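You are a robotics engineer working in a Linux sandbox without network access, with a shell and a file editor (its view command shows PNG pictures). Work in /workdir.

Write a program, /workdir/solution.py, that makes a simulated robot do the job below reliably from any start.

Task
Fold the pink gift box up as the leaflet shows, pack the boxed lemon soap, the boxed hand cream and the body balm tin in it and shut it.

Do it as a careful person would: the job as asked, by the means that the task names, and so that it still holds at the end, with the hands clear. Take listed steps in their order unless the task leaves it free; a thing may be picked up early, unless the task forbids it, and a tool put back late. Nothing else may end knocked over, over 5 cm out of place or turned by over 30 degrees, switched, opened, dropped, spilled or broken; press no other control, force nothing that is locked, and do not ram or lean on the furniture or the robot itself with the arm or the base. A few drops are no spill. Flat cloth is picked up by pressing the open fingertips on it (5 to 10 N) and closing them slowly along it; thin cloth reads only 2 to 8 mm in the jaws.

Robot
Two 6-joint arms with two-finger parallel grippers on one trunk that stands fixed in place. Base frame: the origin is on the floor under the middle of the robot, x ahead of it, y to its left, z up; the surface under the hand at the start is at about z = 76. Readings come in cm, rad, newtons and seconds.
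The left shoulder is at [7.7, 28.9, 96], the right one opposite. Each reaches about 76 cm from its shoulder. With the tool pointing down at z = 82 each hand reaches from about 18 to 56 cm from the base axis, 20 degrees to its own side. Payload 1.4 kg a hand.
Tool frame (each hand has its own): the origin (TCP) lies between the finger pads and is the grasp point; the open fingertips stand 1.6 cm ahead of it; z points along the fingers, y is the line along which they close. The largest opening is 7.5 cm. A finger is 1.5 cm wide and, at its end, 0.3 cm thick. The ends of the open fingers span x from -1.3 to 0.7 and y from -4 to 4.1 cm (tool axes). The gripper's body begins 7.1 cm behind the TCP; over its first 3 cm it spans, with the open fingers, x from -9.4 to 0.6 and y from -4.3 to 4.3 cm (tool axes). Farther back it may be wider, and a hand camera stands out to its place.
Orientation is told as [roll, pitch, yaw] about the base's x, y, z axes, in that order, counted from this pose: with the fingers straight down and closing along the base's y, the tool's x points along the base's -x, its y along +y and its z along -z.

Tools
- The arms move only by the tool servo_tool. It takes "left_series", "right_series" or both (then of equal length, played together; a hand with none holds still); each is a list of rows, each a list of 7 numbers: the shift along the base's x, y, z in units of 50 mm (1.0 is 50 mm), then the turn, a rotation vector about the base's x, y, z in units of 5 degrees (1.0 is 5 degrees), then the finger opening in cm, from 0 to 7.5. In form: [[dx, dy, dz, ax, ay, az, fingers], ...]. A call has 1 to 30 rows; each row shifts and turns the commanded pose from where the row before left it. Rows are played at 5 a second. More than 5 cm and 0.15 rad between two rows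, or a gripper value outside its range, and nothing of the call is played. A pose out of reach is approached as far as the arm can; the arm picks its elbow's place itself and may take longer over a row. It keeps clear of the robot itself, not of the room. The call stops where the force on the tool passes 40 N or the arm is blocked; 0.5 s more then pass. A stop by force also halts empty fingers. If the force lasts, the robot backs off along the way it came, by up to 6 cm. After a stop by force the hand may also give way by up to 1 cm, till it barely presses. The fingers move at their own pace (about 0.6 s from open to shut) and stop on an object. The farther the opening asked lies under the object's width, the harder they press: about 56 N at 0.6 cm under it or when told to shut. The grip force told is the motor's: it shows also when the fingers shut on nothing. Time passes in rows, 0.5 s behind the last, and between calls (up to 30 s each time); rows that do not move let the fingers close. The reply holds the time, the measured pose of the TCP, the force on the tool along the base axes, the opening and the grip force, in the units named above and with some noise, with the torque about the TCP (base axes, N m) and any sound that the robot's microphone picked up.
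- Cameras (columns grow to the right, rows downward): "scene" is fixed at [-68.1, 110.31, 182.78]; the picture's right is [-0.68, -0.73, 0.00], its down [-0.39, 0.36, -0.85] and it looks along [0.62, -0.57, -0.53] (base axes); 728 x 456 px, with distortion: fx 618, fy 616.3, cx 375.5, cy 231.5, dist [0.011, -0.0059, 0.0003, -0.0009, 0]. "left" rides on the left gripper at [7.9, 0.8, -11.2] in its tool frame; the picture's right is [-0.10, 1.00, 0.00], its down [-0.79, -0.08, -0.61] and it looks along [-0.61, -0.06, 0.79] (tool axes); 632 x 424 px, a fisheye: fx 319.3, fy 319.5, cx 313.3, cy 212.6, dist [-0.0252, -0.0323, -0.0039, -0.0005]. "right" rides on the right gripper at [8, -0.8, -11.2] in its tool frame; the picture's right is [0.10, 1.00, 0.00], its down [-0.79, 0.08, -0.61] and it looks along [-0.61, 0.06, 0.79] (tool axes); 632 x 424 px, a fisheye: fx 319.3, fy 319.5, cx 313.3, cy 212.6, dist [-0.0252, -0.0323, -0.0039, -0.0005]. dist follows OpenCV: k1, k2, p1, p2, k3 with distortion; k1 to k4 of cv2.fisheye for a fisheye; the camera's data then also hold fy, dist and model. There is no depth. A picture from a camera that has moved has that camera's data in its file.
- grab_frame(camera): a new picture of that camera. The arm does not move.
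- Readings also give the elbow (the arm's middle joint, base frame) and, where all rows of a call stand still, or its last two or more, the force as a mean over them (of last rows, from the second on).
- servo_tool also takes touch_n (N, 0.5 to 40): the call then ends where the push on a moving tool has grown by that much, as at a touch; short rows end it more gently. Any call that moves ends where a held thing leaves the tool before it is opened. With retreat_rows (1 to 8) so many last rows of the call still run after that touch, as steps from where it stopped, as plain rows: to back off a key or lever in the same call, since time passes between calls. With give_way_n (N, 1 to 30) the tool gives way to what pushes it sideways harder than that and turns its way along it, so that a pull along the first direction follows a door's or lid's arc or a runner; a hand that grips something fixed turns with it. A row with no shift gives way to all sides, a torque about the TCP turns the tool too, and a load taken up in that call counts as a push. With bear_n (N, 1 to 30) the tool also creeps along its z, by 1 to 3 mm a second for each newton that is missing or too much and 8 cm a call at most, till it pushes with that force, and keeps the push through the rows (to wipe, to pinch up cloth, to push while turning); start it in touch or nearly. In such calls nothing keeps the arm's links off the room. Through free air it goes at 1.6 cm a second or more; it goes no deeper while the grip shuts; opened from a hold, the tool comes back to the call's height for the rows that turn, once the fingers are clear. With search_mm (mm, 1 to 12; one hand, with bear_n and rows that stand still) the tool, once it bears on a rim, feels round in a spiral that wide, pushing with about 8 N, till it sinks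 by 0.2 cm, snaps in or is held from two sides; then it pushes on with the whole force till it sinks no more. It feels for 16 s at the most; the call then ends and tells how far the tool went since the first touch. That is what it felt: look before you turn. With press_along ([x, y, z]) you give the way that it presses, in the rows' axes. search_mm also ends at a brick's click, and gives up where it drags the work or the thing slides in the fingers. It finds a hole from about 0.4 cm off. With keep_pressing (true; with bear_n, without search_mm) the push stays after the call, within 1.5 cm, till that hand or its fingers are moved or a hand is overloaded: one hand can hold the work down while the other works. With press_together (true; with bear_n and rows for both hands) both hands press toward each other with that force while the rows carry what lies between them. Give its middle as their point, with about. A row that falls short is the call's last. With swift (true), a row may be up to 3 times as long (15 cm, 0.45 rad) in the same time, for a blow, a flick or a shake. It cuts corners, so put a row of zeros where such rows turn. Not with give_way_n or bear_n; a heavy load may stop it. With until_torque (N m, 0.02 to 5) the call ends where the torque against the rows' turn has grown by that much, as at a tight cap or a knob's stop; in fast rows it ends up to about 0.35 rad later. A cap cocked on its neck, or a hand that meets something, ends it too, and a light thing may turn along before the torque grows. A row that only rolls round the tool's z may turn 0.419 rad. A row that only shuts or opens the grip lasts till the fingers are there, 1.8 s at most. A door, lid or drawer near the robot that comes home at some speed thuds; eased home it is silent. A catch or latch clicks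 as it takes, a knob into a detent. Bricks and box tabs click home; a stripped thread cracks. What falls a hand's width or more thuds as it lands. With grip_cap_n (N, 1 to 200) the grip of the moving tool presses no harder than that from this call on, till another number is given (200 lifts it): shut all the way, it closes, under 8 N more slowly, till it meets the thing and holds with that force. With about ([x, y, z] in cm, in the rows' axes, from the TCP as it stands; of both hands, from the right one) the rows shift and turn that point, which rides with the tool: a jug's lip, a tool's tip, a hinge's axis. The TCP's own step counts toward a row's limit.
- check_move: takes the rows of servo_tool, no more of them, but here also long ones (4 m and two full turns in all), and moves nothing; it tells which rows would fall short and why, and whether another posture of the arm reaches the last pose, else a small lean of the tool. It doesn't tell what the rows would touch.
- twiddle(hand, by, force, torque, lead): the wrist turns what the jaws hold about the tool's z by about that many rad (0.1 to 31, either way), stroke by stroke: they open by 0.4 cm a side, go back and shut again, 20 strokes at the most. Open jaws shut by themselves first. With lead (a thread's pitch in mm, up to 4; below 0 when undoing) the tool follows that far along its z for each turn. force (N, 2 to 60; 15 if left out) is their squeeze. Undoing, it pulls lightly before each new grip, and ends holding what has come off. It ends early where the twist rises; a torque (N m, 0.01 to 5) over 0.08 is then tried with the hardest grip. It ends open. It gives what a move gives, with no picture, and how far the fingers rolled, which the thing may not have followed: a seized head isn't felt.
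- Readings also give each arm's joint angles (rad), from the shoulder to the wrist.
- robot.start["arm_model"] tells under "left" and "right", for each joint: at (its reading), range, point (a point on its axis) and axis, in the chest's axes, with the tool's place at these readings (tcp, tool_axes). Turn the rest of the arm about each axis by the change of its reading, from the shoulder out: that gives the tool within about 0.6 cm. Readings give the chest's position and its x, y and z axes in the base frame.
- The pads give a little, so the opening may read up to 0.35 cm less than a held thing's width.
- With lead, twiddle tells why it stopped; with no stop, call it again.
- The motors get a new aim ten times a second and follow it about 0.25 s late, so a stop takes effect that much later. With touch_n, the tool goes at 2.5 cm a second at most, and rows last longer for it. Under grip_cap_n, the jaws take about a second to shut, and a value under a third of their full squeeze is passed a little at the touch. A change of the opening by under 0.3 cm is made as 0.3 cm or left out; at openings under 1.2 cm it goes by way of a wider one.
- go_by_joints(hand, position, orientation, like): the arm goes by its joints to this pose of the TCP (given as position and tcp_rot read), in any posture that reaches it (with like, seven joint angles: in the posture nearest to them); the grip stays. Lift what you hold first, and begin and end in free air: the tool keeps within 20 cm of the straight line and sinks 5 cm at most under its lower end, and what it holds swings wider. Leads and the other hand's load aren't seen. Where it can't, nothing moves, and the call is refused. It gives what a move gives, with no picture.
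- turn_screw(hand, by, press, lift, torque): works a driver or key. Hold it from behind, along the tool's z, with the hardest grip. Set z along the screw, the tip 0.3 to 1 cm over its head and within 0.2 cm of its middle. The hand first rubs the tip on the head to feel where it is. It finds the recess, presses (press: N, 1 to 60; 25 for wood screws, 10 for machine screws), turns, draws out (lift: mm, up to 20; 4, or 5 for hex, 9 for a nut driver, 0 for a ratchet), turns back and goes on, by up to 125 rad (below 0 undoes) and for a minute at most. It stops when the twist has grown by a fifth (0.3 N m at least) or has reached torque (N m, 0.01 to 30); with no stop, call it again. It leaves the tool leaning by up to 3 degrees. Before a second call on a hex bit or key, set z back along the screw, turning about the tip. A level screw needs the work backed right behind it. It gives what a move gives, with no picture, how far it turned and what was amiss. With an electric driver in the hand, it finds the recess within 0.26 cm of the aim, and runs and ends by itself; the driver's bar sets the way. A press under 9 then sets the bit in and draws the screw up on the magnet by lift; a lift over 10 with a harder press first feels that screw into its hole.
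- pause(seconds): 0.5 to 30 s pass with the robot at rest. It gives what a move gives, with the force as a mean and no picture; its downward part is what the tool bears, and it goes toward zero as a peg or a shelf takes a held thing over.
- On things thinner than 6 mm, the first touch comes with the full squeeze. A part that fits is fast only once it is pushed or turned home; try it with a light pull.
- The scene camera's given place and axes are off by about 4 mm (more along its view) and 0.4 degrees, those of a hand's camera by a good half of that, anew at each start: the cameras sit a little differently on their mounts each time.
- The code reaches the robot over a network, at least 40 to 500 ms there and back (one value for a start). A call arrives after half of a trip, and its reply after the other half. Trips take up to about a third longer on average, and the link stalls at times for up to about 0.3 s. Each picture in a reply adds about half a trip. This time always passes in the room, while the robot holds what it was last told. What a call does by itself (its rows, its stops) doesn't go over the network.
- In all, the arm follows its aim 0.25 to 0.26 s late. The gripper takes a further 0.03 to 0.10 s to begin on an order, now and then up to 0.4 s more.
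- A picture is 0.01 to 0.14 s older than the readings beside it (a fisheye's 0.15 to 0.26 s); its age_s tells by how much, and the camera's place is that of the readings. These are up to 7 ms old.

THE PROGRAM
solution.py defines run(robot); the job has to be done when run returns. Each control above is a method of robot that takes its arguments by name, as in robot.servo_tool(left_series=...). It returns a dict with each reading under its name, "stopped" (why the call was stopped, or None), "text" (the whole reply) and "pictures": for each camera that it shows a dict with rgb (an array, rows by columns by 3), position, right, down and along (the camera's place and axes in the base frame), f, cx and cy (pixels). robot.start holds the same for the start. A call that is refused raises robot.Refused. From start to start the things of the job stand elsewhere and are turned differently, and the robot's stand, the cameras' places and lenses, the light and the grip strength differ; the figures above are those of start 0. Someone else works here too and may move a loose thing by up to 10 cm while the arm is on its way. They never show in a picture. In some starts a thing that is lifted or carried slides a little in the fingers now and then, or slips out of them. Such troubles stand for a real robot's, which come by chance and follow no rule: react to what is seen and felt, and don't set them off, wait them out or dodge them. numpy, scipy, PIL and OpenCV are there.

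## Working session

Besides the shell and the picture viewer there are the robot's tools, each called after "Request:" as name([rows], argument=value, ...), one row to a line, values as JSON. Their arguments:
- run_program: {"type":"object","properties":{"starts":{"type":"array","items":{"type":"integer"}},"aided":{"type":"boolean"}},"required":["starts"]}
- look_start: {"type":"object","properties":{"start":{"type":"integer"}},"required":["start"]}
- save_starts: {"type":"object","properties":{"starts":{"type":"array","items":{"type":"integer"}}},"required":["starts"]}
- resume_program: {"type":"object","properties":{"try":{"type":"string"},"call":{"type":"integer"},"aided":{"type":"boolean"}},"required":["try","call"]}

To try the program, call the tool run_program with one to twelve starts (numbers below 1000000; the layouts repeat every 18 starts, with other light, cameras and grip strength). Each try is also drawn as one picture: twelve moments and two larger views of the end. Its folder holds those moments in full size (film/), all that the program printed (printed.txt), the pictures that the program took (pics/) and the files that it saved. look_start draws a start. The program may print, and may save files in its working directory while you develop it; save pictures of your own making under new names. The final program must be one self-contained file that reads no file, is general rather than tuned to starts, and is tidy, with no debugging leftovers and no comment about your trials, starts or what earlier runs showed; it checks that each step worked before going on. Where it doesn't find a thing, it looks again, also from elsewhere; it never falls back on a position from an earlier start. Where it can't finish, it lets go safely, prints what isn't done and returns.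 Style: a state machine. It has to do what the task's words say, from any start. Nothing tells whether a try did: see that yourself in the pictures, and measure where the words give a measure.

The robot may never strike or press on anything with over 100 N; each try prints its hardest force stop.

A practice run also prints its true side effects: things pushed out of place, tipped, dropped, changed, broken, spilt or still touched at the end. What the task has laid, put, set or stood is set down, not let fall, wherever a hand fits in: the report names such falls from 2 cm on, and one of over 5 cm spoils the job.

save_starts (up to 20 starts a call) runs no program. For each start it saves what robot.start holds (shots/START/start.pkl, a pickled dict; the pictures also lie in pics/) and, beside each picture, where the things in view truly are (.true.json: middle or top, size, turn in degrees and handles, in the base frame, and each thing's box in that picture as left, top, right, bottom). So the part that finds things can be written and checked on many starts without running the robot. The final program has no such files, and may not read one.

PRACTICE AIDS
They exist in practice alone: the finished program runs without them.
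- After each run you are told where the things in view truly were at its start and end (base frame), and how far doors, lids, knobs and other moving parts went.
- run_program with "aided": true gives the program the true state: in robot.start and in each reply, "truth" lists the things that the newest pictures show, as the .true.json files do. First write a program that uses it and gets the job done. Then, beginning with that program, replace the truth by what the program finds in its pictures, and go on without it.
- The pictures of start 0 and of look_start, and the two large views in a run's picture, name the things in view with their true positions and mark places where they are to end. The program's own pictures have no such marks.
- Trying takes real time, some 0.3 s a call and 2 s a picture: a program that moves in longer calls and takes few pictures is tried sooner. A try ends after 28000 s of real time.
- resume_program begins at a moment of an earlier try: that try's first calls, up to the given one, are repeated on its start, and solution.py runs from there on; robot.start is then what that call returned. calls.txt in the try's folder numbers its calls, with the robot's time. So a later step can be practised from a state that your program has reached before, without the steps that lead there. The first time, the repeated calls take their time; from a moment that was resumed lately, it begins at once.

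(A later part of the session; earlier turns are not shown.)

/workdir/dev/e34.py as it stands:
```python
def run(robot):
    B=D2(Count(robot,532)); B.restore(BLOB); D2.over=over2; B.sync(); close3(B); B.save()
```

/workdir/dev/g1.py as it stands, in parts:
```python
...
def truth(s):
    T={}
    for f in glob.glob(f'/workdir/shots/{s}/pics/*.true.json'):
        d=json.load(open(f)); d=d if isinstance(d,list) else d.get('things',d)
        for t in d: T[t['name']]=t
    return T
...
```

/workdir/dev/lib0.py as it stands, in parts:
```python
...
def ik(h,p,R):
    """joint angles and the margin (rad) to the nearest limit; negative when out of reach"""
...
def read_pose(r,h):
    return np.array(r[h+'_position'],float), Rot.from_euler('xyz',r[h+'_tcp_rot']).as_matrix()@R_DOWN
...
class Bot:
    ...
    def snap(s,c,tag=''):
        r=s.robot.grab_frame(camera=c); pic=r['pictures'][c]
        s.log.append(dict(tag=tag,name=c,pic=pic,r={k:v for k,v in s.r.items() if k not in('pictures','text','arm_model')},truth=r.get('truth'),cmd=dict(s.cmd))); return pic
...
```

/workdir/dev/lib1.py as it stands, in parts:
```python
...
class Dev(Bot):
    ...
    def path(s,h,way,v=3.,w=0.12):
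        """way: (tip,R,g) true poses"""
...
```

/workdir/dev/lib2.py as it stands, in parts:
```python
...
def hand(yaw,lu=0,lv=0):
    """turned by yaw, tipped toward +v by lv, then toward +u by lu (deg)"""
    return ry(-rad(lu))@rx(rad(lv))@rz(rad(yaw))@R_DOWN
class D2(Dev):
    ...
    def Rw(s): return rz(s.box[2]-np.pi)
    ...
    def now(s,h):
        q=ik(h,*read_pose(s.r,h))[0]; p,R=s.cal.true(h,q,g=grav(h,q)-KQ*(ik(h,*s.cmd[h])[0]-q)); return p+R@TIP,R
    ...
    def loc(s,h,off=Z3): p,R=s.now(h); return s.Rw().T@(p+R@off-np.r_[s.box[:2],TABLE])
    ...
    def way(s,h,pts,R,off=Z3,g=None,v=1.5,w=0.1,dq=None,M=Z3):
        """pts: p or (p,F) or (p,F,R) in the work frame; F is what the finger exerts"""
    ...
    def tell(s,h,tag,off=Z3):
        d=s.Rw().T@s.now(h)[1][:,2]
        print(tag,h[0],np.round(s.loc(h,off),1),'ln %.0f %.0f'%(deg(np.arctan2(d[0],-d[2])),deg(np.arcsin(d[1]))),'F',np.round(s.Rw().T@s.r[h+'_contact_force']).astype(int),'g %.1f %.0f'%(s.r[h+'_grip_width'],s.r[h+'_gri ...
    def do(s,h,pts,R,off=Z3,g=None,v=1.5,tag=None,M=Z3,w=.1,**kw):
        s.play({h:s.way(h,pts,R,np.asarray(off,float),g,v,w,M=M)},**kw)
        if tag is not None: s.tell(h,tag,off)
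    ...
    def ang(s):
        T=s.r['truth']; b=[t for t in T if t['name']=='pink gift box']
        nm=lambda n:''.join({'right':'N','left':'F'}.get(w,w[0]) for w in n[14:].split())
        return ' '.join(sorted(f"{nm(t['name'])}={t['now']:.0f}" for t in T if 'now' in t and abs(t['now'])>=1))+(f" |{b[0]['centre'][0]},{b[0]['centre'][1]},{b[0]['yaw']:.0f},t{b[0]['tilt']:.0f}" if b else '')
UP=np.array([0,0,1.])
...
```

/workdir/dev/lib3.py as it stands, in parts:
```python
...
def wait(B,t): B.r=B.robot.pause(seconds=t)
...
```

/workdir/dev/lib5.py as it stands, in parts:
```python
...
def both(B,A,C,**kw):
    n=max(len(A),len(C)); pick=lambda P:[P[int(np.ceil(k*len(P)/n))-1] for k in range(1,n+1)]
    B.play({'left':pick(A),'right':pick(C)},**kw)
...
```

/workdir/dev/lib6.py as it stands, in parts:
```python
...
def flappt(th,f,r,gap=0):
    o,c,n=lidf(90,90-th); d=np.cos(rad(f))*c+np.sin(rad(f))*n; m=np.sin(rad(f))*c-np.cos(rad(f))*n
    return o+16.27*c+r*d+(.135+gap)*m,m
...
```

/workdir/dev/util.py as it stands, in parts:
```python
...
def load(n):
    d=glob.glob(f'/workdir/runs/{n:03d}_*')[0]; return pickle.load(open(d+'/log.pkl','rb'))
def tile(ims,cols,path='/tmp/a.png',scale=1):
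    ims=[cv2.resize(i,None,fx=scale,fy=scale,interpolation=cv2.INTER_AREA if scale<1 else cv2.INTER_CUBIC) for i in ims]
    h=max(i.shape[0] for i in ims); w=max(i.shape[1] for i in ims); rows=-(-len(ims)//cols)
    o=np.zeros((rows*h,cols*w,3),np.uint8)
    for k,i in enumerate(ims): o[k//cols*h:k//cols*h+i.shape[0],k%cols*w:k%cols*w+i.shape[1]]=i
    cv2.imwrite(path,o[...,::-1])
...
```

Request:
resume_program(try="052_start5", call=532, aided=true)

```text
start 5: the program ran to its end; ended at 1188 s after 15 calls; force stops 0; side effects: gb box lid is still touched; picture: runs/053_start5/film.png
truly, at the start (base frame, cm): pink gift box middle [35.7, -5.3, 76.1], turned -178.0 degrees; boxed lemon soap middle [58.9, 0.0, 78.3], turned -98.0 degrees; pink gift box inside top [35.7, -5.4, 76.3], turned -178.0 degrees; boxed hand cream middle [56.5, -13.8, 78.3], turned -98.0 degrees; body balm tin middle [54.4, -26.2, 78.2], turned -100.0 degrees; pink gift box right front ear middle [23.5, 5.5, 76.1], turned to -0.0 degrees (shut 90.0, open 0.0); pink gift box back wall middle [36.2, -16.5, 76.1], turned to -0.0 degrees (shut 90.0, open 0.0); pink gift box lid middle [36.6, -27.2, 76.1], turned to 0.0 degrees (shut 90.0, open 0.0); pink gift box front wall middle [35.2, 6.0, 76.1], turned to -0.0 degrees (shut 90.0, open 0.0); pink gift box wall top middle [35.1, 8.8, 76.1], turned to -0.0 degrees (shut 90.0, open 0.0); pink gift box right side middle [24.0, -5.8, 76.1], turned to 0.0 degrees (shut 90.0, open 0.0); pink gift box right lid wing middle [26.0, -28.0, 76.1], turned to 0.0 degrees (shut 90.0, open 0.0); pink gift box right back ear middle [24.5, -16.9, 76.1], turned to 0.0 degrees (shut 90.0, open 0.0); pink gift box inner wall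 middle [35.0, 11.7, 76.1], turned to -0.0 degrees (shut 90.0, open 0.0); pink gift box left lid wing middle [47.3, -27.0, 76.1], turned to 0.0 degrees (shut 90.0, open 0.0); pink gift box left back ear middle [47.9, -15.9, 76.1], turned to 0.0 degrees (shut 90.0, open 0.0)
truly, at the end (base frame, cm): pink gift box middle [33.7, 2.0, 76.1], turned 179.0 degrees; boxed lemon soap middle [63.3, -1.1, 78.1], turned -97.0 degrees; pink gift box inside top [33.7, 1.8, 76.3], turned 179.0 degrees; boxed hand cream middle [39.3, -0.5, 77.6], turned 91.0 degrees; body balm tin middle [30.9, 5.4, 77.5], turned -76.0 degrees; pink gift box lid middle [33.6, -4.8, 87.8], turned to 56.7 degrees (shut 90.0, open 0.0); pink gift box left lid wing middle [42.3, -3.2, 87.1], turned to 90.7 degrees (shut 90.0, open 0.0); pink gift box wall top middle [34.0, 10.3, 81.3], turned to 82.7 degrees (shut 90.0, open 0.0); pink gift box back wall middle [33.5, -7.8, 78.4], turned to 63.6 degrees (shut 90.0, open 0.0); pink gift box right lid wing middle [24.9, -2.7, 87.1], turned to 89.8 degrees (shut 90.0, open 0.0); pink gift box lid flap middle [33.7, 1.1, 95.9], turned to 28.9 degrees (shut 90.0, open 0.0); pink gift box left back ear middle [39.9, -6.6, 78.7], turned to 87.6 degrees (shut 90.0, open 0.0); pink gift box front wall middle [34.0, 10.6, 78.7], turned to 89.5 degrees (shut 90.0, open 0.0); pink gift box inner wall middle [33.9, 9.9, 78.8], turned to 96.4 degrees (shut 90.0, open 0.0); pink gift box right back ear middle [27.2, -6.3, 78.7], turned to 88.1 degrees (shut 90.0, open 0.0); pink gift box left side middle [42.9, 1.7, 78.7], turned to 89.1 degrees (shut 90.0, open 0.0)
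truly, parts that move: pink gift box right front ear turns from 90 (shut) to 0 (open) degrees: -0 at the start, -0 to 89.6 on the way, 89.6 at the end; pink gift box back wall turns from 90 (shut) to 0 (open) degrees: -0 at the start, -0 to 90.5 on the way, 63.6 at the end; pink gift box lid turns from 90 (shut) to 0 (open) degrees: 0 at the start, -1 to 88.7 on the way, 56.7 at the end; pink gift box front wall turns from 90 (shut) to 0 (open) degrees: -0 at the start, -0 to 89.6 on the way, 89.5 at the end; pink gift box wall top turns from 90 (shut) to 0 (open) degrees: -0 at the start, -0 to 83.6 on the way, 82.7 at the end; pink gift box right side turns from 90 (shut) to 0 (open) degrees: 0 at the start, 0 to 90.1 on the way, 90 at the end; pink gift box right lid wing turns from 90 (shut) to 0 (open) degrees: 0 at the start, 0 to 89.9 on the way, 89.8 at the end; pink gift box right back ear turns from 90 (shut) to 0 (open) degrees: 0 at the start, 0 to 90 on the way, 88.1 at the end
lv42 r [ 1.5 -9.2  3.4] ln -1 40 F [-1 -1  0] g 7.0 0 Fbe=90 Flw=91 Fs=89 Nbe=90 Nlw=90 Ns=90 bw=90 fw=90 l=63 lf=55 wt=83 |33.5,0.2,176,t0
round l [-2.2 10.  11. ] ln -2 -38 F [ 1  0 -1] g 0.0 44 Fbe=90 Flw=91 Fs=89 Nbe=90 Nlw=90 Ns=90 bw=90 fw=90 l=63 lf=55 wt=83 |33.5,0.3,176,t0
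85 l [-1.5  8.4  9.8] ln 0 -38 F [0 2 1] g 0.0 44 Fbe=90 Flw=91 Fs=89 Nbe=90 Nlw=90 Ns=90 bw=90 fw=90 l=57 lf=64 wt=83 |33.6,0.8,177,t0
112 l [-1.7  6.6  9.2] ln -0 -39 F [0 3 0] g 0.0 44 Fbe=90 Flw=91 Fs=89 Nbe=90 Nlw=90 Ns=90 bw=90 fw=90 l=53 lf=93 wt=83 |33.6,1.2,178,t0
rho 15.22997563783646
down l [-1.5  6.7  6.1] ln -0 -39 F [0 2 0] g 0.0 44 Fbe=90 Flw=91 Nbe=90 Nlw=90 Ns=90 bw=90 fw=90 iw=96 l=62 lf=112 wt=83 |33.8,1.8,178,t0
off l [-2.2 11.4  8.2] ln -1 -38 F [ 0 -1 -2] g 0.0 43 Fbe=90 Flw=91 Fs=89 Nbe=90 Nfe=90 bw=90 fw=90 iw=96 l=63 lf=64 wt=83 |33.8,2.0,178,t0
shut r [ 2.1 -8.5  3.7] ln -1 19 F [0 1 4] g 7.1 1 Fbe=90 Flw=91 Fs=89 Nbe=90 Nfe=90 bw=90 fw=90 iw=96 l=84 lf=55 wt=83 |33.8,2.0,179,t0
press l [-1.3  7.   5.7] ln 0 -38 F [-1  1 12] g 0.0 44 Fbe=90 Flw=91 Nbe=90 Nfe=90 Nlw=90 bw=90 fw=90 iw=96 l=89 lf=9 wt=83 |33.8,1.9,179,t0
free l [-2.  12.4 13.2] ln -1 -37 F [ 0  0 -1] g 0.0 43 Fbe=88 Flw=91 Nbe=88 Nfe=90 Nlw=90 bw=64 fw=90 iw=96 l=57 lf=29 wt=83 |33.7,2.0,179,t0
end l [-2.  12.4 13.2] ln -1 -37 F [ 0  0 -1] g 0.0 44 Fbe=88 Flw=91 Nbe=88 Nfe=90 Nlw=90 bw=64 fw=90 iw=96 l=57 lf=29 wt=83 |33.7,2.0,179,t0
```

```bash
cd /workdir/dev; cat >> lib6.py <<'E'
def step2(B,T,tag,v=.5,k=1.):
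    P={}
    for h,(p,R,off) in T.items():
        d=ik(h,*B.cmd[h])[0]-ik(h,*read_pose(B.r,h))[0]; P[h]=B.way(h,[p],R,off,v=v,w=.05,dq=k*d)
    both(B,P['left'],P['right']); print(tag,'eR',np.round(T['right'][0]-B.loc('right',T['right'][2]),1),'eL',np.round(T['left'][0]-B.loc('left'),1),'lv%.0f'%deg(np.arcsin((B.Rw().T@B.now('right')[1])[1,2])),*[x for x in B.ang().split() if x[0] in 'bl|'])
def close4(B,u=2,ul=-2,ln=-38):
    L,h='left','right'; RL=hand(0,0,ln); R=lambda lv:hand(0,0,lv); sg=np.sign(R(0)[1,1]); D=np.array([0,-sg*3.5,0]); A=np.array([u,-8.9,3.3]); M=np.array([-.12,0,0])
    P=lambda th,f,r,gap=.15:flappt(th,f,r,gap)[0]+ul*X
    B.do(L,[[ul,13,5],[ul,12.5,11.5],P(26,55,3.7,.8)],RL,v=1.5,tag='round')
    for lv,th,f,r in ((39,26,60,3.7),(39,26,80,3.6),(39,26,100,3.5),(39,26,112,3.4),(39,26,112,3.4),(33,19,110,3.2),(28,13,108,2.8),(25,10,104,2.2)):
        step2(B,{h:(A,R(lv),D),L:(P(th,f,r),RL,Z3)},'%d/%d'%(th,f))
    B.snap(L); B.do(L,[[ul,9,7.5],[ul,11,9]],RL,tag='off'); B.do(h,[(A,np.array([0,0,-4]),R(18))],None,D,M=np.array([-.3,0,0]),w=.04,tag='shut')
    B.do(L,[[ul,8,9],[ul,6.5,6.5],([ul,6.5,5.4],-8*UP)],RL,tag='press'); wait(B,4)
    B.do(h,[A+[0,-3,8]],R(15),D,v=2); B.do(L,[[ul,8,9],[ul,12,14]],RL,tag='free'); wait(B,5); B.snap(L); B.tell(L,'end')
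E
sed -i 's/close3/close4/' e34.py; ./mk.sh lib0.py lib1.py lib2.py lib3.py lib4.py lib5.py geo.py plan.py lib6.py blob_.py e34.py && python3 mock.py
```

```text
built
mock ok 14 calls
```

Request:
resume_program(try="052_start5", call=532, aided=true)

```text
start 5: the program ran to its end; ended at 1190 s after 18 calls; force stops 0; side effects: gb box lid is still touched; picture: runs/054_start5/film.png
truly, at the start (base frame, cm): pink gift box middle [35.7, -5.3, 76.1], turned -178.0 degrees; boxed lemon soap middle [58.9, 0.0, 78.3], turned -98.0 degrees; pink gift box inside top [35.7, -5.4, 76.3], turned -178.0 degrees; boxed hand cream middle [56.5, -13.8, 78.3], turned -98.0 degrees; body balm tin middle [54.4, -26.2, 78.2], turned -100.0 degrees; pink gift box right front ear middle [23.5, 5.5, 76.1], turned to -0.0 degrees (shut 90.0, open 0.0); pink gift box back wall middle [36.2, -16.5, 76.1], turned to -0.0 degrees (shut 90.0, open 0.0); pink gift box lid middle [36.6, -27.2, 76.1], turned to 0.0 degrees (shut 90.0, open 0.0); pink gift box front wall middle [35.2, 6.0, 76.1], turned to -0.0 degrees (shut 90.0, open 0.0); pink gift box wall top middle [35.1, 8.8, 76.1], turned to -0.0 degrees (shut 90.0, open 0.0); pink gift box right side middle [24.0, -5.8, 76.1], turned to 0.0 degrees (shut 90.0, open 0.0); pink gift box right lid wing middle [26.0, -28.0, 76.1], turned to 0.0 degrees (shut 90.0, open 0.0); pink gift box right back ear middle [24.5, -16.9, 76.1], turned to 0.0 degrees (shut 90.0, open 0.0); pink gift box inner wall middle [35.0, 11.7, 76.1], turned to -0.0 degrees (shut 90.0, open 0.0); pink gift box left lid wing middle [47.3, -27.0, 76.1], turned to 0.0 degrees (shut 90.0, open 0.0); pink gift box left back ear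 middle [47.9, -15.9, 76.1], turned to 0.0 degrees (shut 90.0, open 0.0)
truly, at the end (base frame, cm): pink gift box middle [33.3, 0.5, 76.1], turned -180.0 degrees; boxed lemon soap middle [63.3, -1.1, 78.1], turned -97.0 degrees; pink gift box inside top [33.3, 0.4, 76.3], turned -180.0 degrees; boxed hand cream middle [39.1, -1.7, 77.6], turned 93.0 degrees; body balm tin middle [30.4, 3.8, 77.5], turned -74.0 degrees; pink gift box lid middle [33.4, -5.2, 87.5], turned to 57.0 degrees (shut 90.0, open 0.0); pink gift box left lid wing middle [42.1, -3.4, 86.7], turned to 90.1 degrees (shut 90.0, open 0.0); pink gift box wall top middle [33.3, 8.9, 81.3], turned to 82.7 degrees (shut 90.0, open 0.0); pink gift box back wall middle [33.4, -9.1, 78.5], turned to 68.6 degrees (shut 90.0, open 0.0); pink gift box lid flap middle [33.3, 1.4, 95.1], turned to 28.8 degrees (shut 90.0, open 0.0); pink gift box right lid wing middle [24.7, -3.5, 86.7], turned to 89.7 degrees (shut 90.0, open 0.0); pink gift box left back ear middle [39.7, -7.8, 78.7], turned to 88.0 degrees (shut 90.0, open 0.0); pink gift box front wall middle [33.3, 9.2, 78.7], turned to 89.5 degrees (shut 90.0, open 0.0); pink gift box inner wall middle [33.3, 8.5, 78.8], turned to 96.4 degrees (shut 90.0, open 0.0); pink gift box right back ear middle [27.1, -7.9, 78.7], turned to 88.4 degrees (shut 90.0, open 0.0); pink gift box left side middle [42.5, 0.6, 78.7], turned to 89.1 degrees (shut 90.0, open 0.0)
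truly, parts that move: pink gift box right front ear turns from 90 (shut) to 0 (open) degrees: -0 at the start, -0 to -0 on the way, -0 at the end; pink gift box back wall turns from 90 (shut) to 0 (open) degrees: -0 at the start, -0 to 90.5 on the way, 68.6 at the end; pink gift box lid turns from 90 (shut) to 0 (open) degrees: 0 at the start, 0 to 88.6 on the way, 57 at the end; pink gift box front wall turns from 90 (shut) to 0 (open) degrees: -0 at the start, -0 to 89.6 on the way, 89.5 at the end; pink gift box wall top turns from 90 (shut) to 0 (open) degrees: -0 at the start, -0 to 82.8 on the way, 82.7 at the end; pink gift box right side turns from 90 (shut) to 0 (open) degrees: 0 at the start, 0 to 90.1 on the way, 90 at the end; pink gift box right lid wing turns from 90 (shut) to 0 (open) degrees: 0 at the start, 0 to 89.9 on the way, 89.7 at the end; pink gift box right back ear turns from 90 (shut) to 0 (open) degrees: 0 at the start, 0 to 90.1 on the way, 88.4 at the end
round l [-2.1 10.1 10.9] ln -2 -38 F [0 0 0] g 0.0 44 Fbe=90 Flw=91 Fs=89 Nbe=90 Nlw=90 Ns=90 bw=90 fw=90 l=66 lf=55 wt=83 |33.5,0.2,176,t0
26/60 eR [ 0.3  0.2 -0.2] eL [-0.4 -0.1 -0.2] lv38 bw=90 l=63 lf=58 |33.7,0.8,176,t0
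26/80 eR [ 0.1 -0.  -0. ] eL [-0.3 -0.1 -0.4] lv39 bw=90 l=64 lf=73 |33.7,0.8,177,t0
26/100 eR [ 0.  -0.1  0. ] eL [ 0.2 -0.3  0.3] lv39 bw=88 l=70 lf=84 |33.5,0.4,178,t0
26/112 eR [-0.1 -0.1 -0. ] eL [ 0.2 -0.3  0.1] lv39 bw=85 l=73 lf=92 |33.5,0.4,178,t0
26/112 eR [-0.2 -0.1  0. ] eL [ 0.2 -0.1  0.1] lv39 bw=85 l=73 lf=95 |33.5,0.4,178,t0
19/110 eR [-0.1  0.3  0.1] eL [-0.2  0.3 -0.4] lv34 bw=86 l=79 lf=85 |33.4,-0.1,180,t0
13/108 eR [-0.1  0.  -0.6] eL [ 0.  -0.1  0.1] lv28 bw=90 l=74 lf=92 |33.4,-0.1,180,t0
10/104 eR [-0.   0.1 -0.8] eL [0.  0.1 0. ] lv26 bw=90 l=74 lf=92 |33.4,-0.1,180,t0
off l [-2.1 11.4  8.2] ln -1 -37 F [ 0  0 -2] g 0.0 44 Flw=90 Fs=89 Nlw=90 Ns=90 bw=90 fw=90 l=80 lf=62 wt=83 |33.4,0.5,-180,t0
shut r [ 2.2 -8.6  3.8] ln -0 19 F [-1 -1  4] g 7.1 1 Flw=90 Fs=89 Nlw=90 Ns=90 bw=90 fw=90 l=84 lf=54 wt=83 |33.4,0.5,-180,t0
press l [-1.4  6.9  5.7] ln 0 -38 F [-1  2 11] g 0.0 44 Flw=90 Fs=89 Nlw=90 Ns=90 bw=90 fw=90 l=89 lf=8 wt=83 |33.4,0.5,-180,t0
free l [-2.  12.3 13.2] ln -1 -38 F [ 1 -1 -1] g 0.0 44 Flw=90 Fs=89 Nlw=90 Ns=90 bw=69 fw=90 l=57 lf=29 wt=83 |33.3,0.5,-180,t0
end l [-2.  12.3 13.2] ln -1 -38 F [ 0 -1 -1] g 0.0 44 Flw=90 Fs=89 Nlw=90 Ns=90 bw=69 fw=90 l=57 lf=29 wt=83 |33.3,0.5,-180,t0
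```

```bash
cd /workdir/dev; python3 - <<'E'
s=open('lib6.py').read()
s=s.replace("((39,26,60,3.7),(39,26,80,3.6),(39,26,100,3.5),(39,26,112,3.4),(39,26,112,3.4),(33,19,110,3.2),(28,13,108,2.8),(25,10,104,2.2))","((39,26,60,3.7),(39,26,85,3.6),(39,26,110,3.5),(39,26,112,3.4),(33,19,110,3.2),(28,13,108,2.8),(25,10,104,2.2))")
s=s.replace("L:(P(th,f,r),RL,Z3)},'%d/%d'%(th,f))","L:(P(th,f,r)-(f>100)*.9*Y,RL,Z3)},'%d/%d'%(th,f)); B.snap(L)")
open('lib6.py','w').write(s)
E
./mk.sh lib0.py lib1.py lib2.py lib3.py lib4.py lib5.py geo.py plan.py lib6.py blob_.py e34.py && python3 mock.py
```

```text
built
mock ok 13 calls
```

Request:
resume_program(try="052_start5", call=532, aided=true)

```text
start 5: the program ran to its end; ended at 1193 s after 24 calls; force stops 0; side effects: none; picture: runs/055_start5/film.png
truly, at the start (base frame, cm): pink gift box middle [35.7, -5.3, 76.1], turned -178.0 degrees; boxed lemon soap middle [58.9, 0.0, 78.3], turned -98.0 degrees; pink gift box inside top [35.7, -5.4, 76.3], turned -178.0 degrees; boxed hand cream middle [56.5, -13.8, 78.3], turned -98.0 degrees; body balm tin middle [54.4, -26.2, 78.2], turned -100.0 degrees; pink gift box right front ear middle [23.5, 5.5, 76.1], turned to -0.0 degrees (shut 90.0, open 0.0); pink gift box back wall middle [36.2, -16.5, 76.1], turned to -0.0 degrees (shut 90.0, open 0.0); pink gift box lid middle [36.6, -27.2, 76.1], turned to 0.0 degrees (shut 90.0, open 0.0); pink gift box front wall middle [35.2, 6.0, 76.1], turned to -0.0 degrees (shut 90.0, open 0.0); pink gift box wall top middle [35.1, 8.8, 76.1], turned to -0.0 degrees (shut 90.0, open 0.0); pink gift box right side middle [24.0, -5.8, 76.1], turned to 0.0 degrees (shut 90.0, open 0.0); pink gift box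 right lid wing middle [26.0, -28.0, 76.1], turned to 0.0 degrees (shut 90.0, open 0.0); pink gift box right back ear middle [24.5, -16.9, 76.1], turned to 0.0 degrees (shut 90.0, open 0.0); pink gift box inner wall middle [35.0, 11.7, 76.1], turned to -0.0 degrees (shut 90.0, open 0.0); pink gift box left lid wing middle [47.3, -27.0, 76.1], turned to 0.0 degrees (shut 90.0, open 0.0); pink gift box left back ear middle [47.9, -15.9, 76.1], turned to 0.0 degrees (shut 90.0, open 0.0)
truly, at the end (base frame, cm): boxed lemon soap middle [63.3, -1.1, 78.1], turned -97.0 degrees; pink gift box wall top middle [33.3, 8.9, 81.3], turned to 82.7 degrees (shut 90.0, open 0.0); pink gift box back wall middle [33.3, -8.2, 78.7], turned to 88.6 degrees (shut 90.0, open 0.0); pink gift box lid middle [33.3, -0.1, 81.3], turned to 90.9 degrees (shut 90.0, open 0.0); pink gift box lid flap middle [33.3, 8.1, 79.3], turned to 89.0 degrees (shut 90.0, open 0.0); pink gift box front wall middle [33.3, 9.2, 78.7], turned to 89.5 degrees (shut 90.0, open 0.0); pink gift box inner wall middle [33.3, 8.5, 78.8], turned to 96.4 degrees (shut 90.0, open 0.0); pink gift box right back ear middle [27.0, -7.8, 78.7], turned to 89.5 degrees (shut 90.0, open 0.0); pink gift box left lid wing middle [42.0, 0.3, 79.3], turned to 90.2 degrees (shut 90.0, open 0.0); pink gift box left side middle [42.5, 0.5, 78.7], turned to 89.2 degrees (shut 90.0, open 0.0); pink gift box right lid wing middle [24.6, 0.3, 79.3], turned to 89.7 degrees (shut 90.0, open 0.0); pink gift box right side middle [24.1, 0.5, 78.7], turned to 90.0 degrees (shut 90.0, open 0.0); gift board middle [56.8, -12.4, 76.5], turned -100.0 degrees; gift box leaflet middle [49.1, 41.4, 89.3], turned -88.0 degrees; eye pencil middle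 [66.9, -16.8, 83.5], turned -89.0 degrees; slim lipstick cap middle [68.6, -9.3, 82.8], turned 170.0 degrees
truly, parts that move: pink gift box right front ear turns from 90 (shut) to 0 (open) degrees: -0 at the start, -0 to 89.6 on the way, 89.6 at the end; pink gift box back wall turns from 90 (shut) to 0 (open) degrees: -0 at the start, -0 to 90.5 on the way, 88.6 at the end; pink gift box lid turns from 90 (shut) to 0 (open) degrees: 0 at the start, 0 to 90.9 on the way, 90.9 at the end; pink gift box front wall turns from 90 (shut) to 0 (open) degrees: -0 at the start, -0 to 89.5 on the way, 89.5 at the end; pink gift box wall top turns from 90 (shut) to 0 (open) degrees: -0 at the start, -0 to 82.8 on the way, 82.7 at the end; pink gift box right side turns from 90 (shut) to 0 (open) degrees: 0 at the start, 0 to 90.1 on the way, 90 at the end; pink gift box right lid wing turns from 90 (shut) to 0 (open) degrees: 0 at the start, 0 to 89.9 on the way, 89.7 at the end; pink gift box right back ear turns from 90 (shut) to 0 (open) degrees: 0 at the start, 0 to 90 on the way, 89.5 at the end
round l [-2.1 10.1 10.9] ln -2 -38 F [-1  0  0] g 0.0 44 Fbe=90 Flw=91 Fs=89 Nbe=90 Nlw=90 Ns=90 bw=90 fw=90 l=66 lf=55 wt=83 |33.5,0.2,176,t0
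26/60 eR [ 0.2  0.1 -0.2] eL [-0.4 -0.  -0.2] lv38 bw=90 l=62 lf=60 |33.7,0.9,176,t0
26/85 eR [-0.1 -0.2 -0.1] eL [-0.3 -0.2 -0.6] lv39 bw=90 l=63 lf=78 |33.7,0.9,176,t0
26/110 eR [-0.1 -0.1 -0.1] eL [ 0.4 -0.6  0.4] lv39 bw=85 l=72 lf=105 |33.4,0.4,179,t0
26/112 eR [-0.  -0.1 -0. ] eL [ 0.5 -0.2  0.5] lv39 bw=85 l=72 lf=113 |33.4,0.3,179,t0
19/110 eR [ 0.   0.2 -0.2] eL [0.3 0.1 0. ] lv34 bw=86 l=76 lf=115 |33.5,0.2,179,t0
13/108 eR [-0.   0.  -0.2] eL [ 0.1 -0.2  0.2] lv28 bw=89 l=78 lf=114 |33.5,0.2,179,t0
10/104 eR [ 0.   0.  -0.3] eL [-0.1 -0.1  0.2] lv26 bw=90 l=78 lf=114 |33.5,0.2,179,t0
off l [-2.1 11.4  8.1] ln -1 -37 F [ 0 -1 -1] g 0.0 44 Flw=90 Fs=89 Nbe=90 Nlw=90 Ns=90 bw=90 fw=90 iw=96 l=83 lf=95 wt=83 |33.5,0.2,179,t0
shut r [ 2.1 -9.2  3.5] ln -0 18 F [-1 -1  3] g 7.1 0 Flw=90 Fs=89 Nbe=90 Nlw=90 Ns=90 bw=90 fw=90 iw=96 l=88 lf=92 wt=83 |33.5,0.2,179,t0
press l [-1.7  7.2  5.2] ln 0 -36 F [ 0  2 10] g 0.0 44 Flw=90 Fs=89 Nbe=90 Nlw=90 Ns=90 bw=89 fw=90 iw=96 l=90 lf=90 wt=83 |33.5,0.2,179,t0
free l [-2.  12.3 13.1] ln -2 -37 F [ 0 -1 -2] g 0.0 44 Flw=90 Fs=89 Nbe=90 Nlw=90 Ns=90 bw=89 fw=90 iw=96 l=91 lf=89 wt=83 |33.3,0.5,-180,t0
end l [-2.  12.3 13.2] ln -1 -37 F [-1 -1  0] g 0.0 44 Flw=90 Fs=89 Nbe=90 Nlw=90 Ns=90 bw=89 fw=90 iw=96 l=91 lf=89 wt=83 |33.3,0.5,-180,t0
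```

View /workdir/runs/055_start5/film.png

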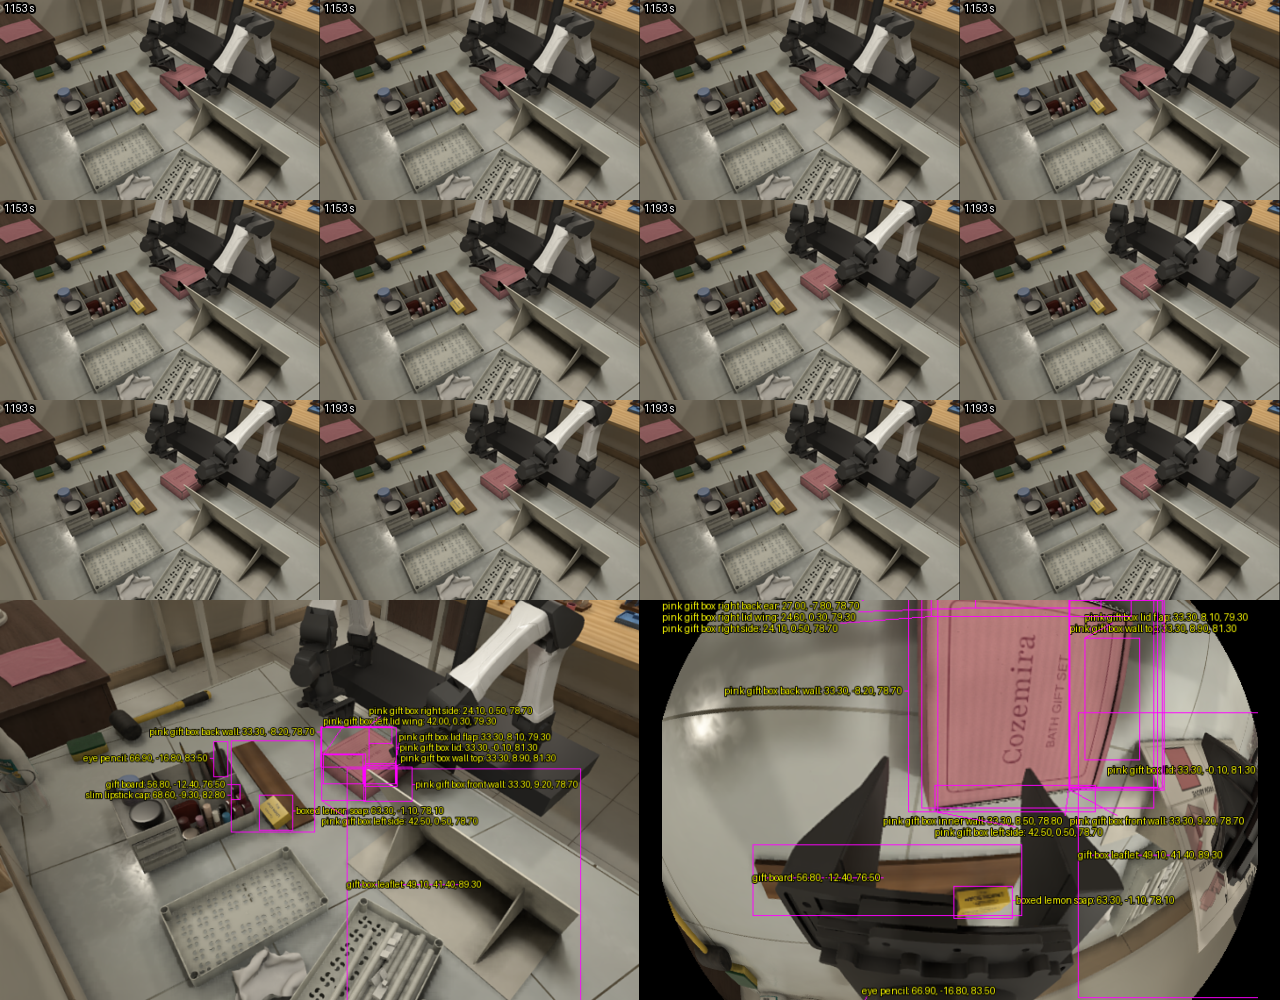

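```bash
cd /workdir
grep -c . runs/055_start5/printed.txt; grep TEXT runs/055_start5/printed.txt; tail -5 runs/055_start5/calls.txt
```

```text
13
552 1182.2 s pause
553 1184.1 s servo_tool
554 1186.5 s servo_tool
555 1192.3 s pause
556 1192.6 s grab_frame
```

```bash
cd /workdir/dev; python3 - <<'E'
from util import *
import os
for d in sorted(glob.glob('/workdir/runs/*')):
    if os.path.exists(d+'/log.pkl'):
        L=pickle.load(open(d+'/log.pkl','rb'))
        if L: print(d[-10:],len(L),''.join(e['name'][0] for e in L),end=' | ')
L=load(50); M=load(55); K=load(51)
tile([L[0]['pic']['rgb'],L[2]['pic']['rgb'],L[-1]['pic']['rgb'],M[3]['pic']['rgb'],K[1]['pic']['rgb'],K[-1]['pic']['rgb']],2)
print(); T=[t for t in M[-1]['truth'] if 'leaf' in t['name'] or 'board' in t['name']]; print(T)
print(L[0]['pic'].keys())
E
du -sh /workdir/runs; df -h /workdir | tail -1
```

```text
503M	/workdir/runs
/dev/vda        252G  2.0G   80G   3% /Traceback (most recent call last):
  File "<stdin>", line 6, in <module>
  File "<stdin>", line 6, in <genexpr>
KeyError: 'name'
```

View /tmp/a.png

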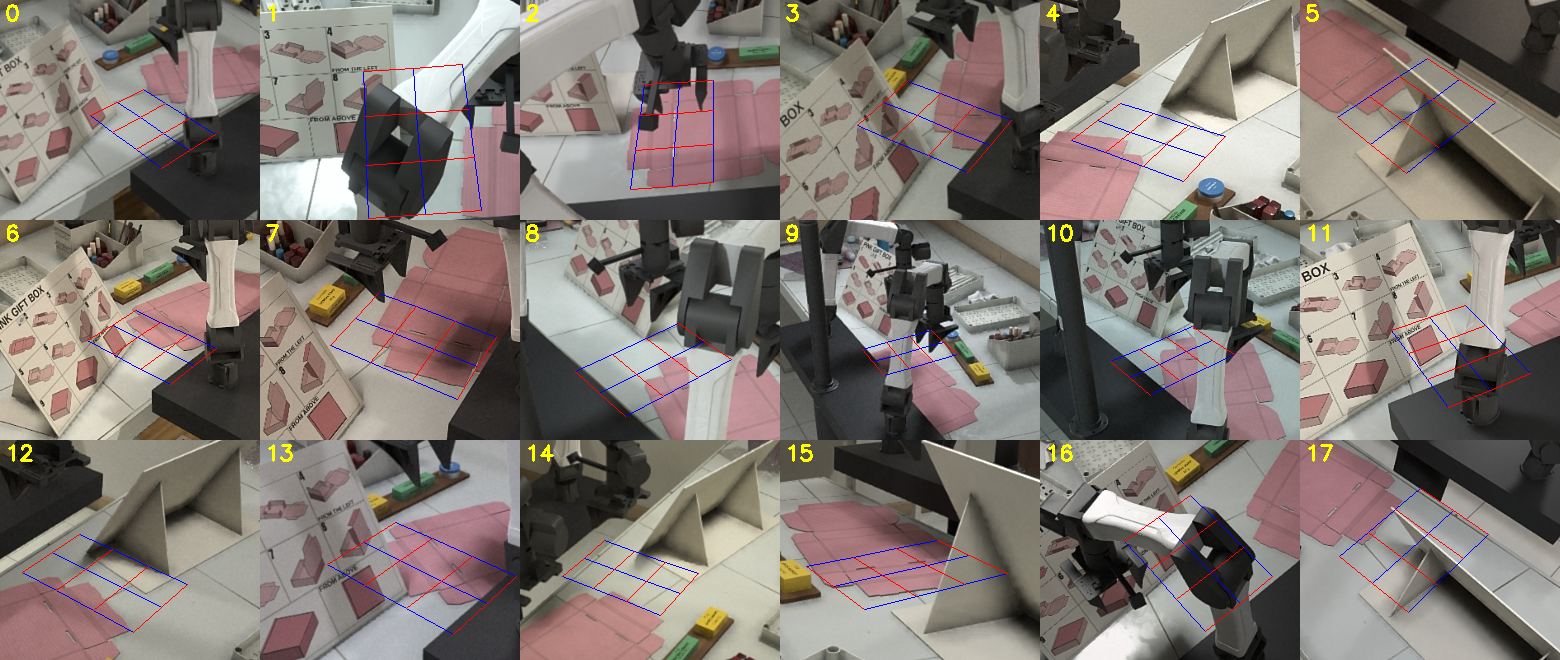

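```bash
cd /workdir/dev; python3 - <<'E'
from util import *
import os
for d in sorted(glob.glob('/workdir/runs/*')):
    if os.path.exists(d+'/log.pkl'):
        L=pickle.load(open(d+'/log.pkl','rb'))
        if L and 'name' in L[0]: print(d[-10:],''.join(e['name'][0] for e in L),end=' | ')
L=load(50); M=load(55); K=load(51)
tile([L[0]['pic']['rgb'],L[2]['pic']['rgb'],L[-1]['pic']['rgb'],M[3]['pic']['rgb'],K[1]['pic']['rgb'],K[-1]['pic']['rgb']],2)
print(); print(L[0]['pic'].keys())
from g1 import truth
for s in range(18):
    T=truth(s); print(s,[(k,v) for k,v in T.items() if 'leaflet' in k or 'board' in k])
E
python3 - <<'E'
import pickle,glob
for f in sorted(glob.glob('/workdir/runs/05*/log.pkl')):
    for e in pickle.load(open(f,'rb')):
        for t in (e['truth'] or [])+(e['r'].get('truth') or []):
            if 'leafl' in t['name'] or 'board' in t['name']: print(f[14:17],t); break
E
```

```text
003_start5 llllllllllllllllrrrrrrrrrrrrrrrr | 004_start5 llllllrrrrrrrrrrl | 005_start5 lllrs | 007_start5 lllllllrrrrrrrlllrs | 008_start5 lll | 009_start5 lll | 010_start5 llrlrs | 011_start5 lllrs | 012_start5 ls | 014_start5 rrls | 017_start5 rrls | 018_start5 r | 019_start5 rrls | 021_start5 rllrs | 022_start5 rls | 023_start5 lrs | 025_start5 lrs | 026_start5 l | 027_start5 srrrl | 028_start5 srrrl | 029_start5 rrrl | 030_start5 rrl | 031_start5 rrl | 042_start5 rrl | 043_start5 rrl | 044_start5 rl | 045_start5 srr | 050_start5 lrrlrrlll | 051_start5 rrllrrl | 052_start5 llrlllrlll | 053_start5 lll | 054_start5 ll | 055_start5 lllllllll | 
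dict_keys(['position', 'right', 'down', 'along', 'f', 'cx', 'cy', 'fy', 'dist', 'model', 'age_s', 'rgb'])
0 []
1 []
2 []
3 []
4 []
5 []
6 []
7 []
8 []
9 []
10 []
11 []
12 []
13 []
14 []
15 []
16 [('gift box leaflet', {'name': 'gift box leaflet', 'centre': [45.3, 37.7, 89.3], 'size': [42.0, 19.3, 26.5], 'yaw': -85.0, 'tilt': 0, 'foot_top_z': [76.0, 102.5], 'box': [96, 127, 547, 421]})]
17 []
051 {'name': 'gift board', 'centre': [56.8, -12.4, 76.5], 'size': [36.0, 7.0, 1.0], 'yaw': -100.0, 'tilt': 0, 'foot_top_z': [76.0, 77.0]}
051 {'name': 'gift board', 'centre': [56.8, -12.4, 76.5], 'size': [36.0, 7.0, 1.0], 'yaw': -100.0, 'tilt': 0, 'foot_top_z': [76.0, 77.0]}
051 {'name': 'gift board', 'centre': [56.8, -12.4, 76.5], 'size': [36.0, 7.0, 1.0], 'yaw': -100.0, 'tilt': 0, 'foot_top_z': [76.0, 77.0]}
051 {'name': 'gift board', 'centre': [56.8, -12.4, 76.5], 'size': [36.0, 7.0, 1.0], 'yaw': -100.0, 'tilt': 0, 'foot_top_z': [76.0, 77.0]}
051 {'name': 'gift board', 'centre': [56.8, -12.4, 76.5], 'size': [36.0, 7.0, 1.0], 'yaw': -100.0, 'tilt': 0, 'foot_top_z': [76.0, 77.0]}
051 {'name': 'gift board', 'centre': [56.8, -12.4, 76.5], 'size': [36.0, 7.0, 1.0], 'yaw': -100.0, 'tilt': 0, 'foot_top_z': [76.0, 77.0]}
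051 {'name': 'gift box leaflet', 'centre': [45.7, 42.0, 89.3], 'size': [42.0, 19.3, 26.5], 'yaw': -96.0, 'tilt': 0, 'foot_top_z': [76.0, 102.5]}
052 {'name': 'gift board', 'centre': [56.8, -12.4, 76.5], 'size': [36.0, 7.0, 1.0], 'yaw': -100.0, 'tilt': 0, 'foot_top_z': [76.0, 77.0]}
052 {'name': 'gift board', 'centre': [56.8, -12.4, 76.5], 'size': [36.0, 7.0, 1.0], 'yaw': -100.0, 'tilt': 0, 'foot_top_z': [76.0, 77.0]}
054 {'name': 'gift board', 'centre': [56.8, -12.4, 76.5], 'size': [36.0, 7.0, 1.0], 'yaw': -100.0, 'tilt': 0, 'foot_top_z': [76.0, 77.0]}
054 {'name': 'gift board', 'centre': [56.8, -12.4, 76.5], 'size': [36.0, 7.0, 1.0], 'yaw': -100.0, 'tilt': 0, 'foot_top_z': [76.0, 77.0]}
055 {'name': 'gift board', 'centre': [56.8, -12.4, 76.5], 'size': [36.0, 7.0, 1.0], 'yaw': -100.0, 'tilt': 0, 'foot_top_z': [76.0, 77.0]}
055 {'name': 'gift board', 'centre': [56.8, -12.4, 76.5], 'size': [36.0, 7.0, 1.0], 'yaw': -100.0, 'tilt': 0, 'foot_top_z': [76.0, 77.0]}
055 {'name': 'gift board', 'centre': [56.8, -12.4, 76.5], 'size': [36.0, 7.0, 1.0], 'yaw': -100.0, 'tilt': 0, 'foot_top_z': [76.0, 77.0]}
```

View /tmp/a.png

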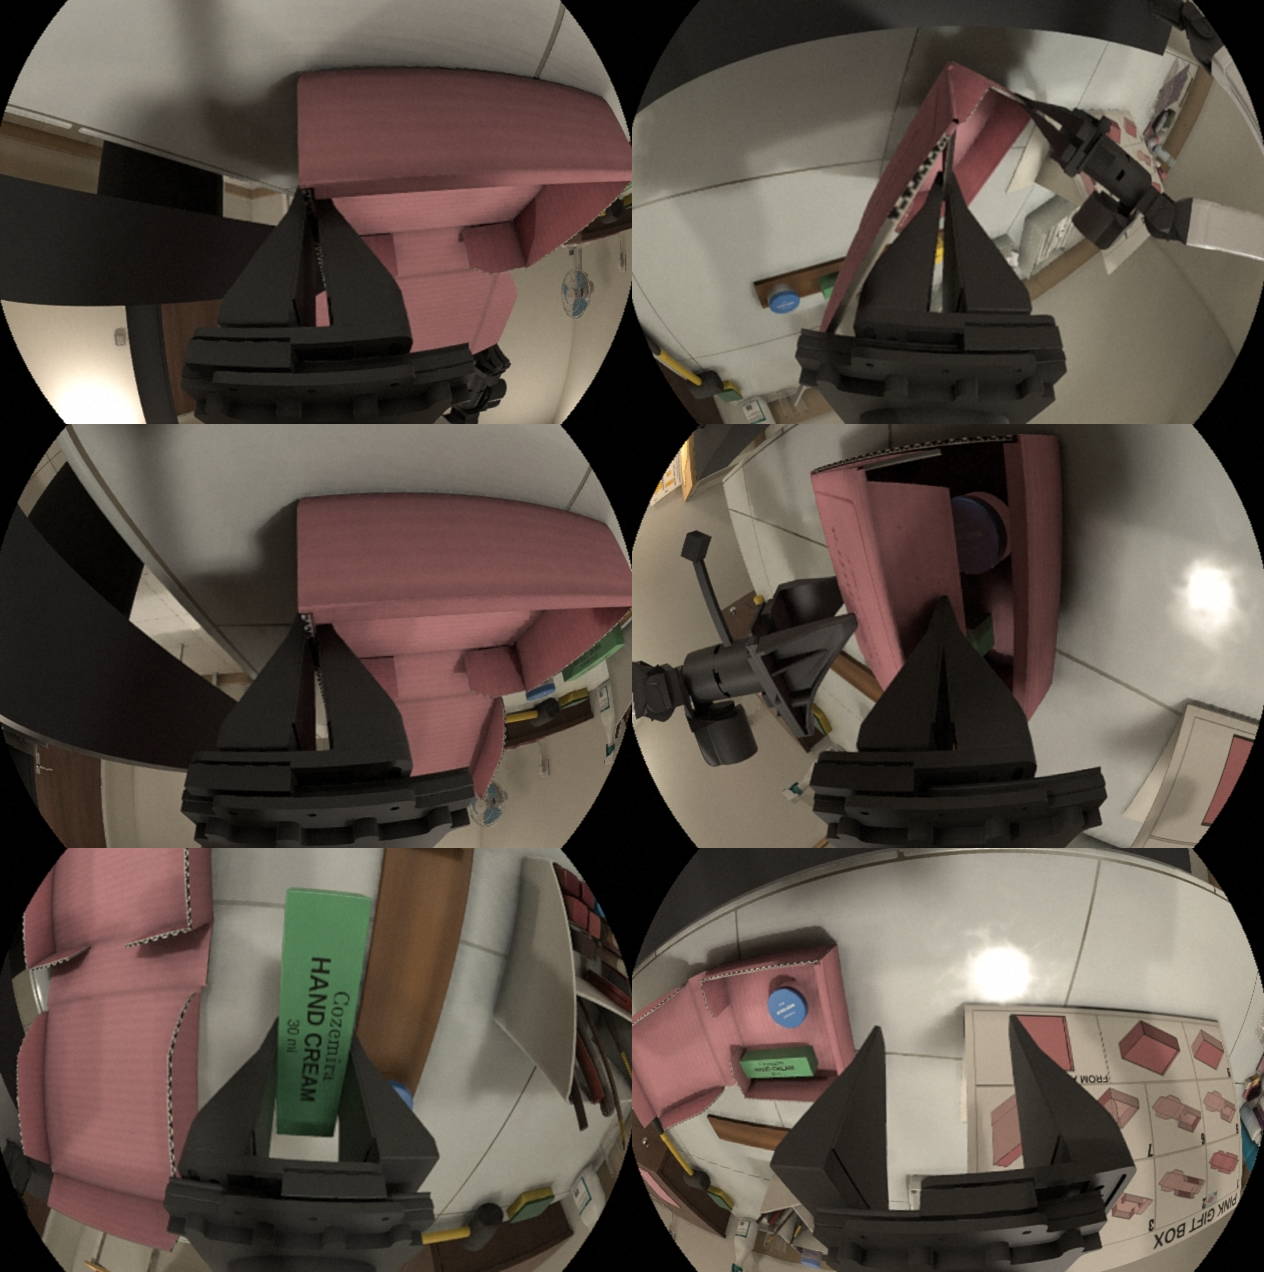

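```bash
cd /workdir/dev; python3 - <<'E'
from util import *
L=load(50); M=load(55); K=load(51); A=load(42); C=load(43)
def ch(rgb):
    f=rgb.astype(np.float32); s=f.sum(2)+15; p=(f[...,0]-f[...,1])/s; q=(f[...,2]-f[...,1])/s
    return np.dstack([np.clip(p*1200,0,255)]*3).astype(np.uint8)
ims=[K[-1]['pic']['rgb'][60:280,0:300],A[0]['pic']['rgb'][:220,150:450],C[2]['pic']['rgb'][:220,150:450]]
tile([x for i in ims for x in (i,ch(i))],2,scale=2)
for e in (K[-1],M[3]): 
    print({t['name'][14:]:(t.get('centre'),t.get('size')) for t in e['truth']+e['r']['truth'] if 'pink' in t['name']})
E
```

```text
{'': ([33.4, -0.4, 76.1], [18.3, 17.3, 0.3]), 'inside': (None, [15.6, 13.6]), 'lid flap': ([30.8, -26.6, 90.3], None), 'wall top': ([34.2, 8.0, 81.3], None), 'front wall': ([34.3, 8.3, 78.7], None), 'left lid wing': ([40.2, -19.9, 85.5], None), 'lid': ([31.5, -19.9, 83.6], None), 'right side': ([24.3, 0.6, 78.7], None), 'right lid wing': ([22.9, -18.2, 85.5], None), 'left side': ([42.6, -1.3, 78.7], None), 'right back ear': ([26.3, -8.2, 78.7], None), 'back wall': ([32.3, -11.1, 77.6], None), 'inner wall': ([34.2, 7.6, 78.8], None), 'left front ear': ([40.5, 7.3, 78.8], None)}
{'': ([33.4, 0.3, 76.1], [18.3, 17.3, 0.3]), 'lid flap': ([33.5, 6.3, 85.4], None), 'back wall': ([33.2, -8.5, 78.7], None), 'wall top': ([33.5, 8.7, 81.3], None), 'lid': ([33.4, -1.2, 84.4], None), 'inner wall': ([33.5, 8.3, 78.8], None), 'front wall': ([33.6, 9.0, 78.7], None), 'right front ear': ([27.3, 8.8, 78.7], None), 'right back ear': ([27.0, -7.9, 78.7], None), 'left lid wing': ([42.1, -0.3, 82.7], None), 'right lid wing': ([24.7, 0.0, 82.7], None), 'left side': ([42.6, 0.2, 78.7], None), 'right side': ([24.3, 0.5, 78.7], None)}
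```

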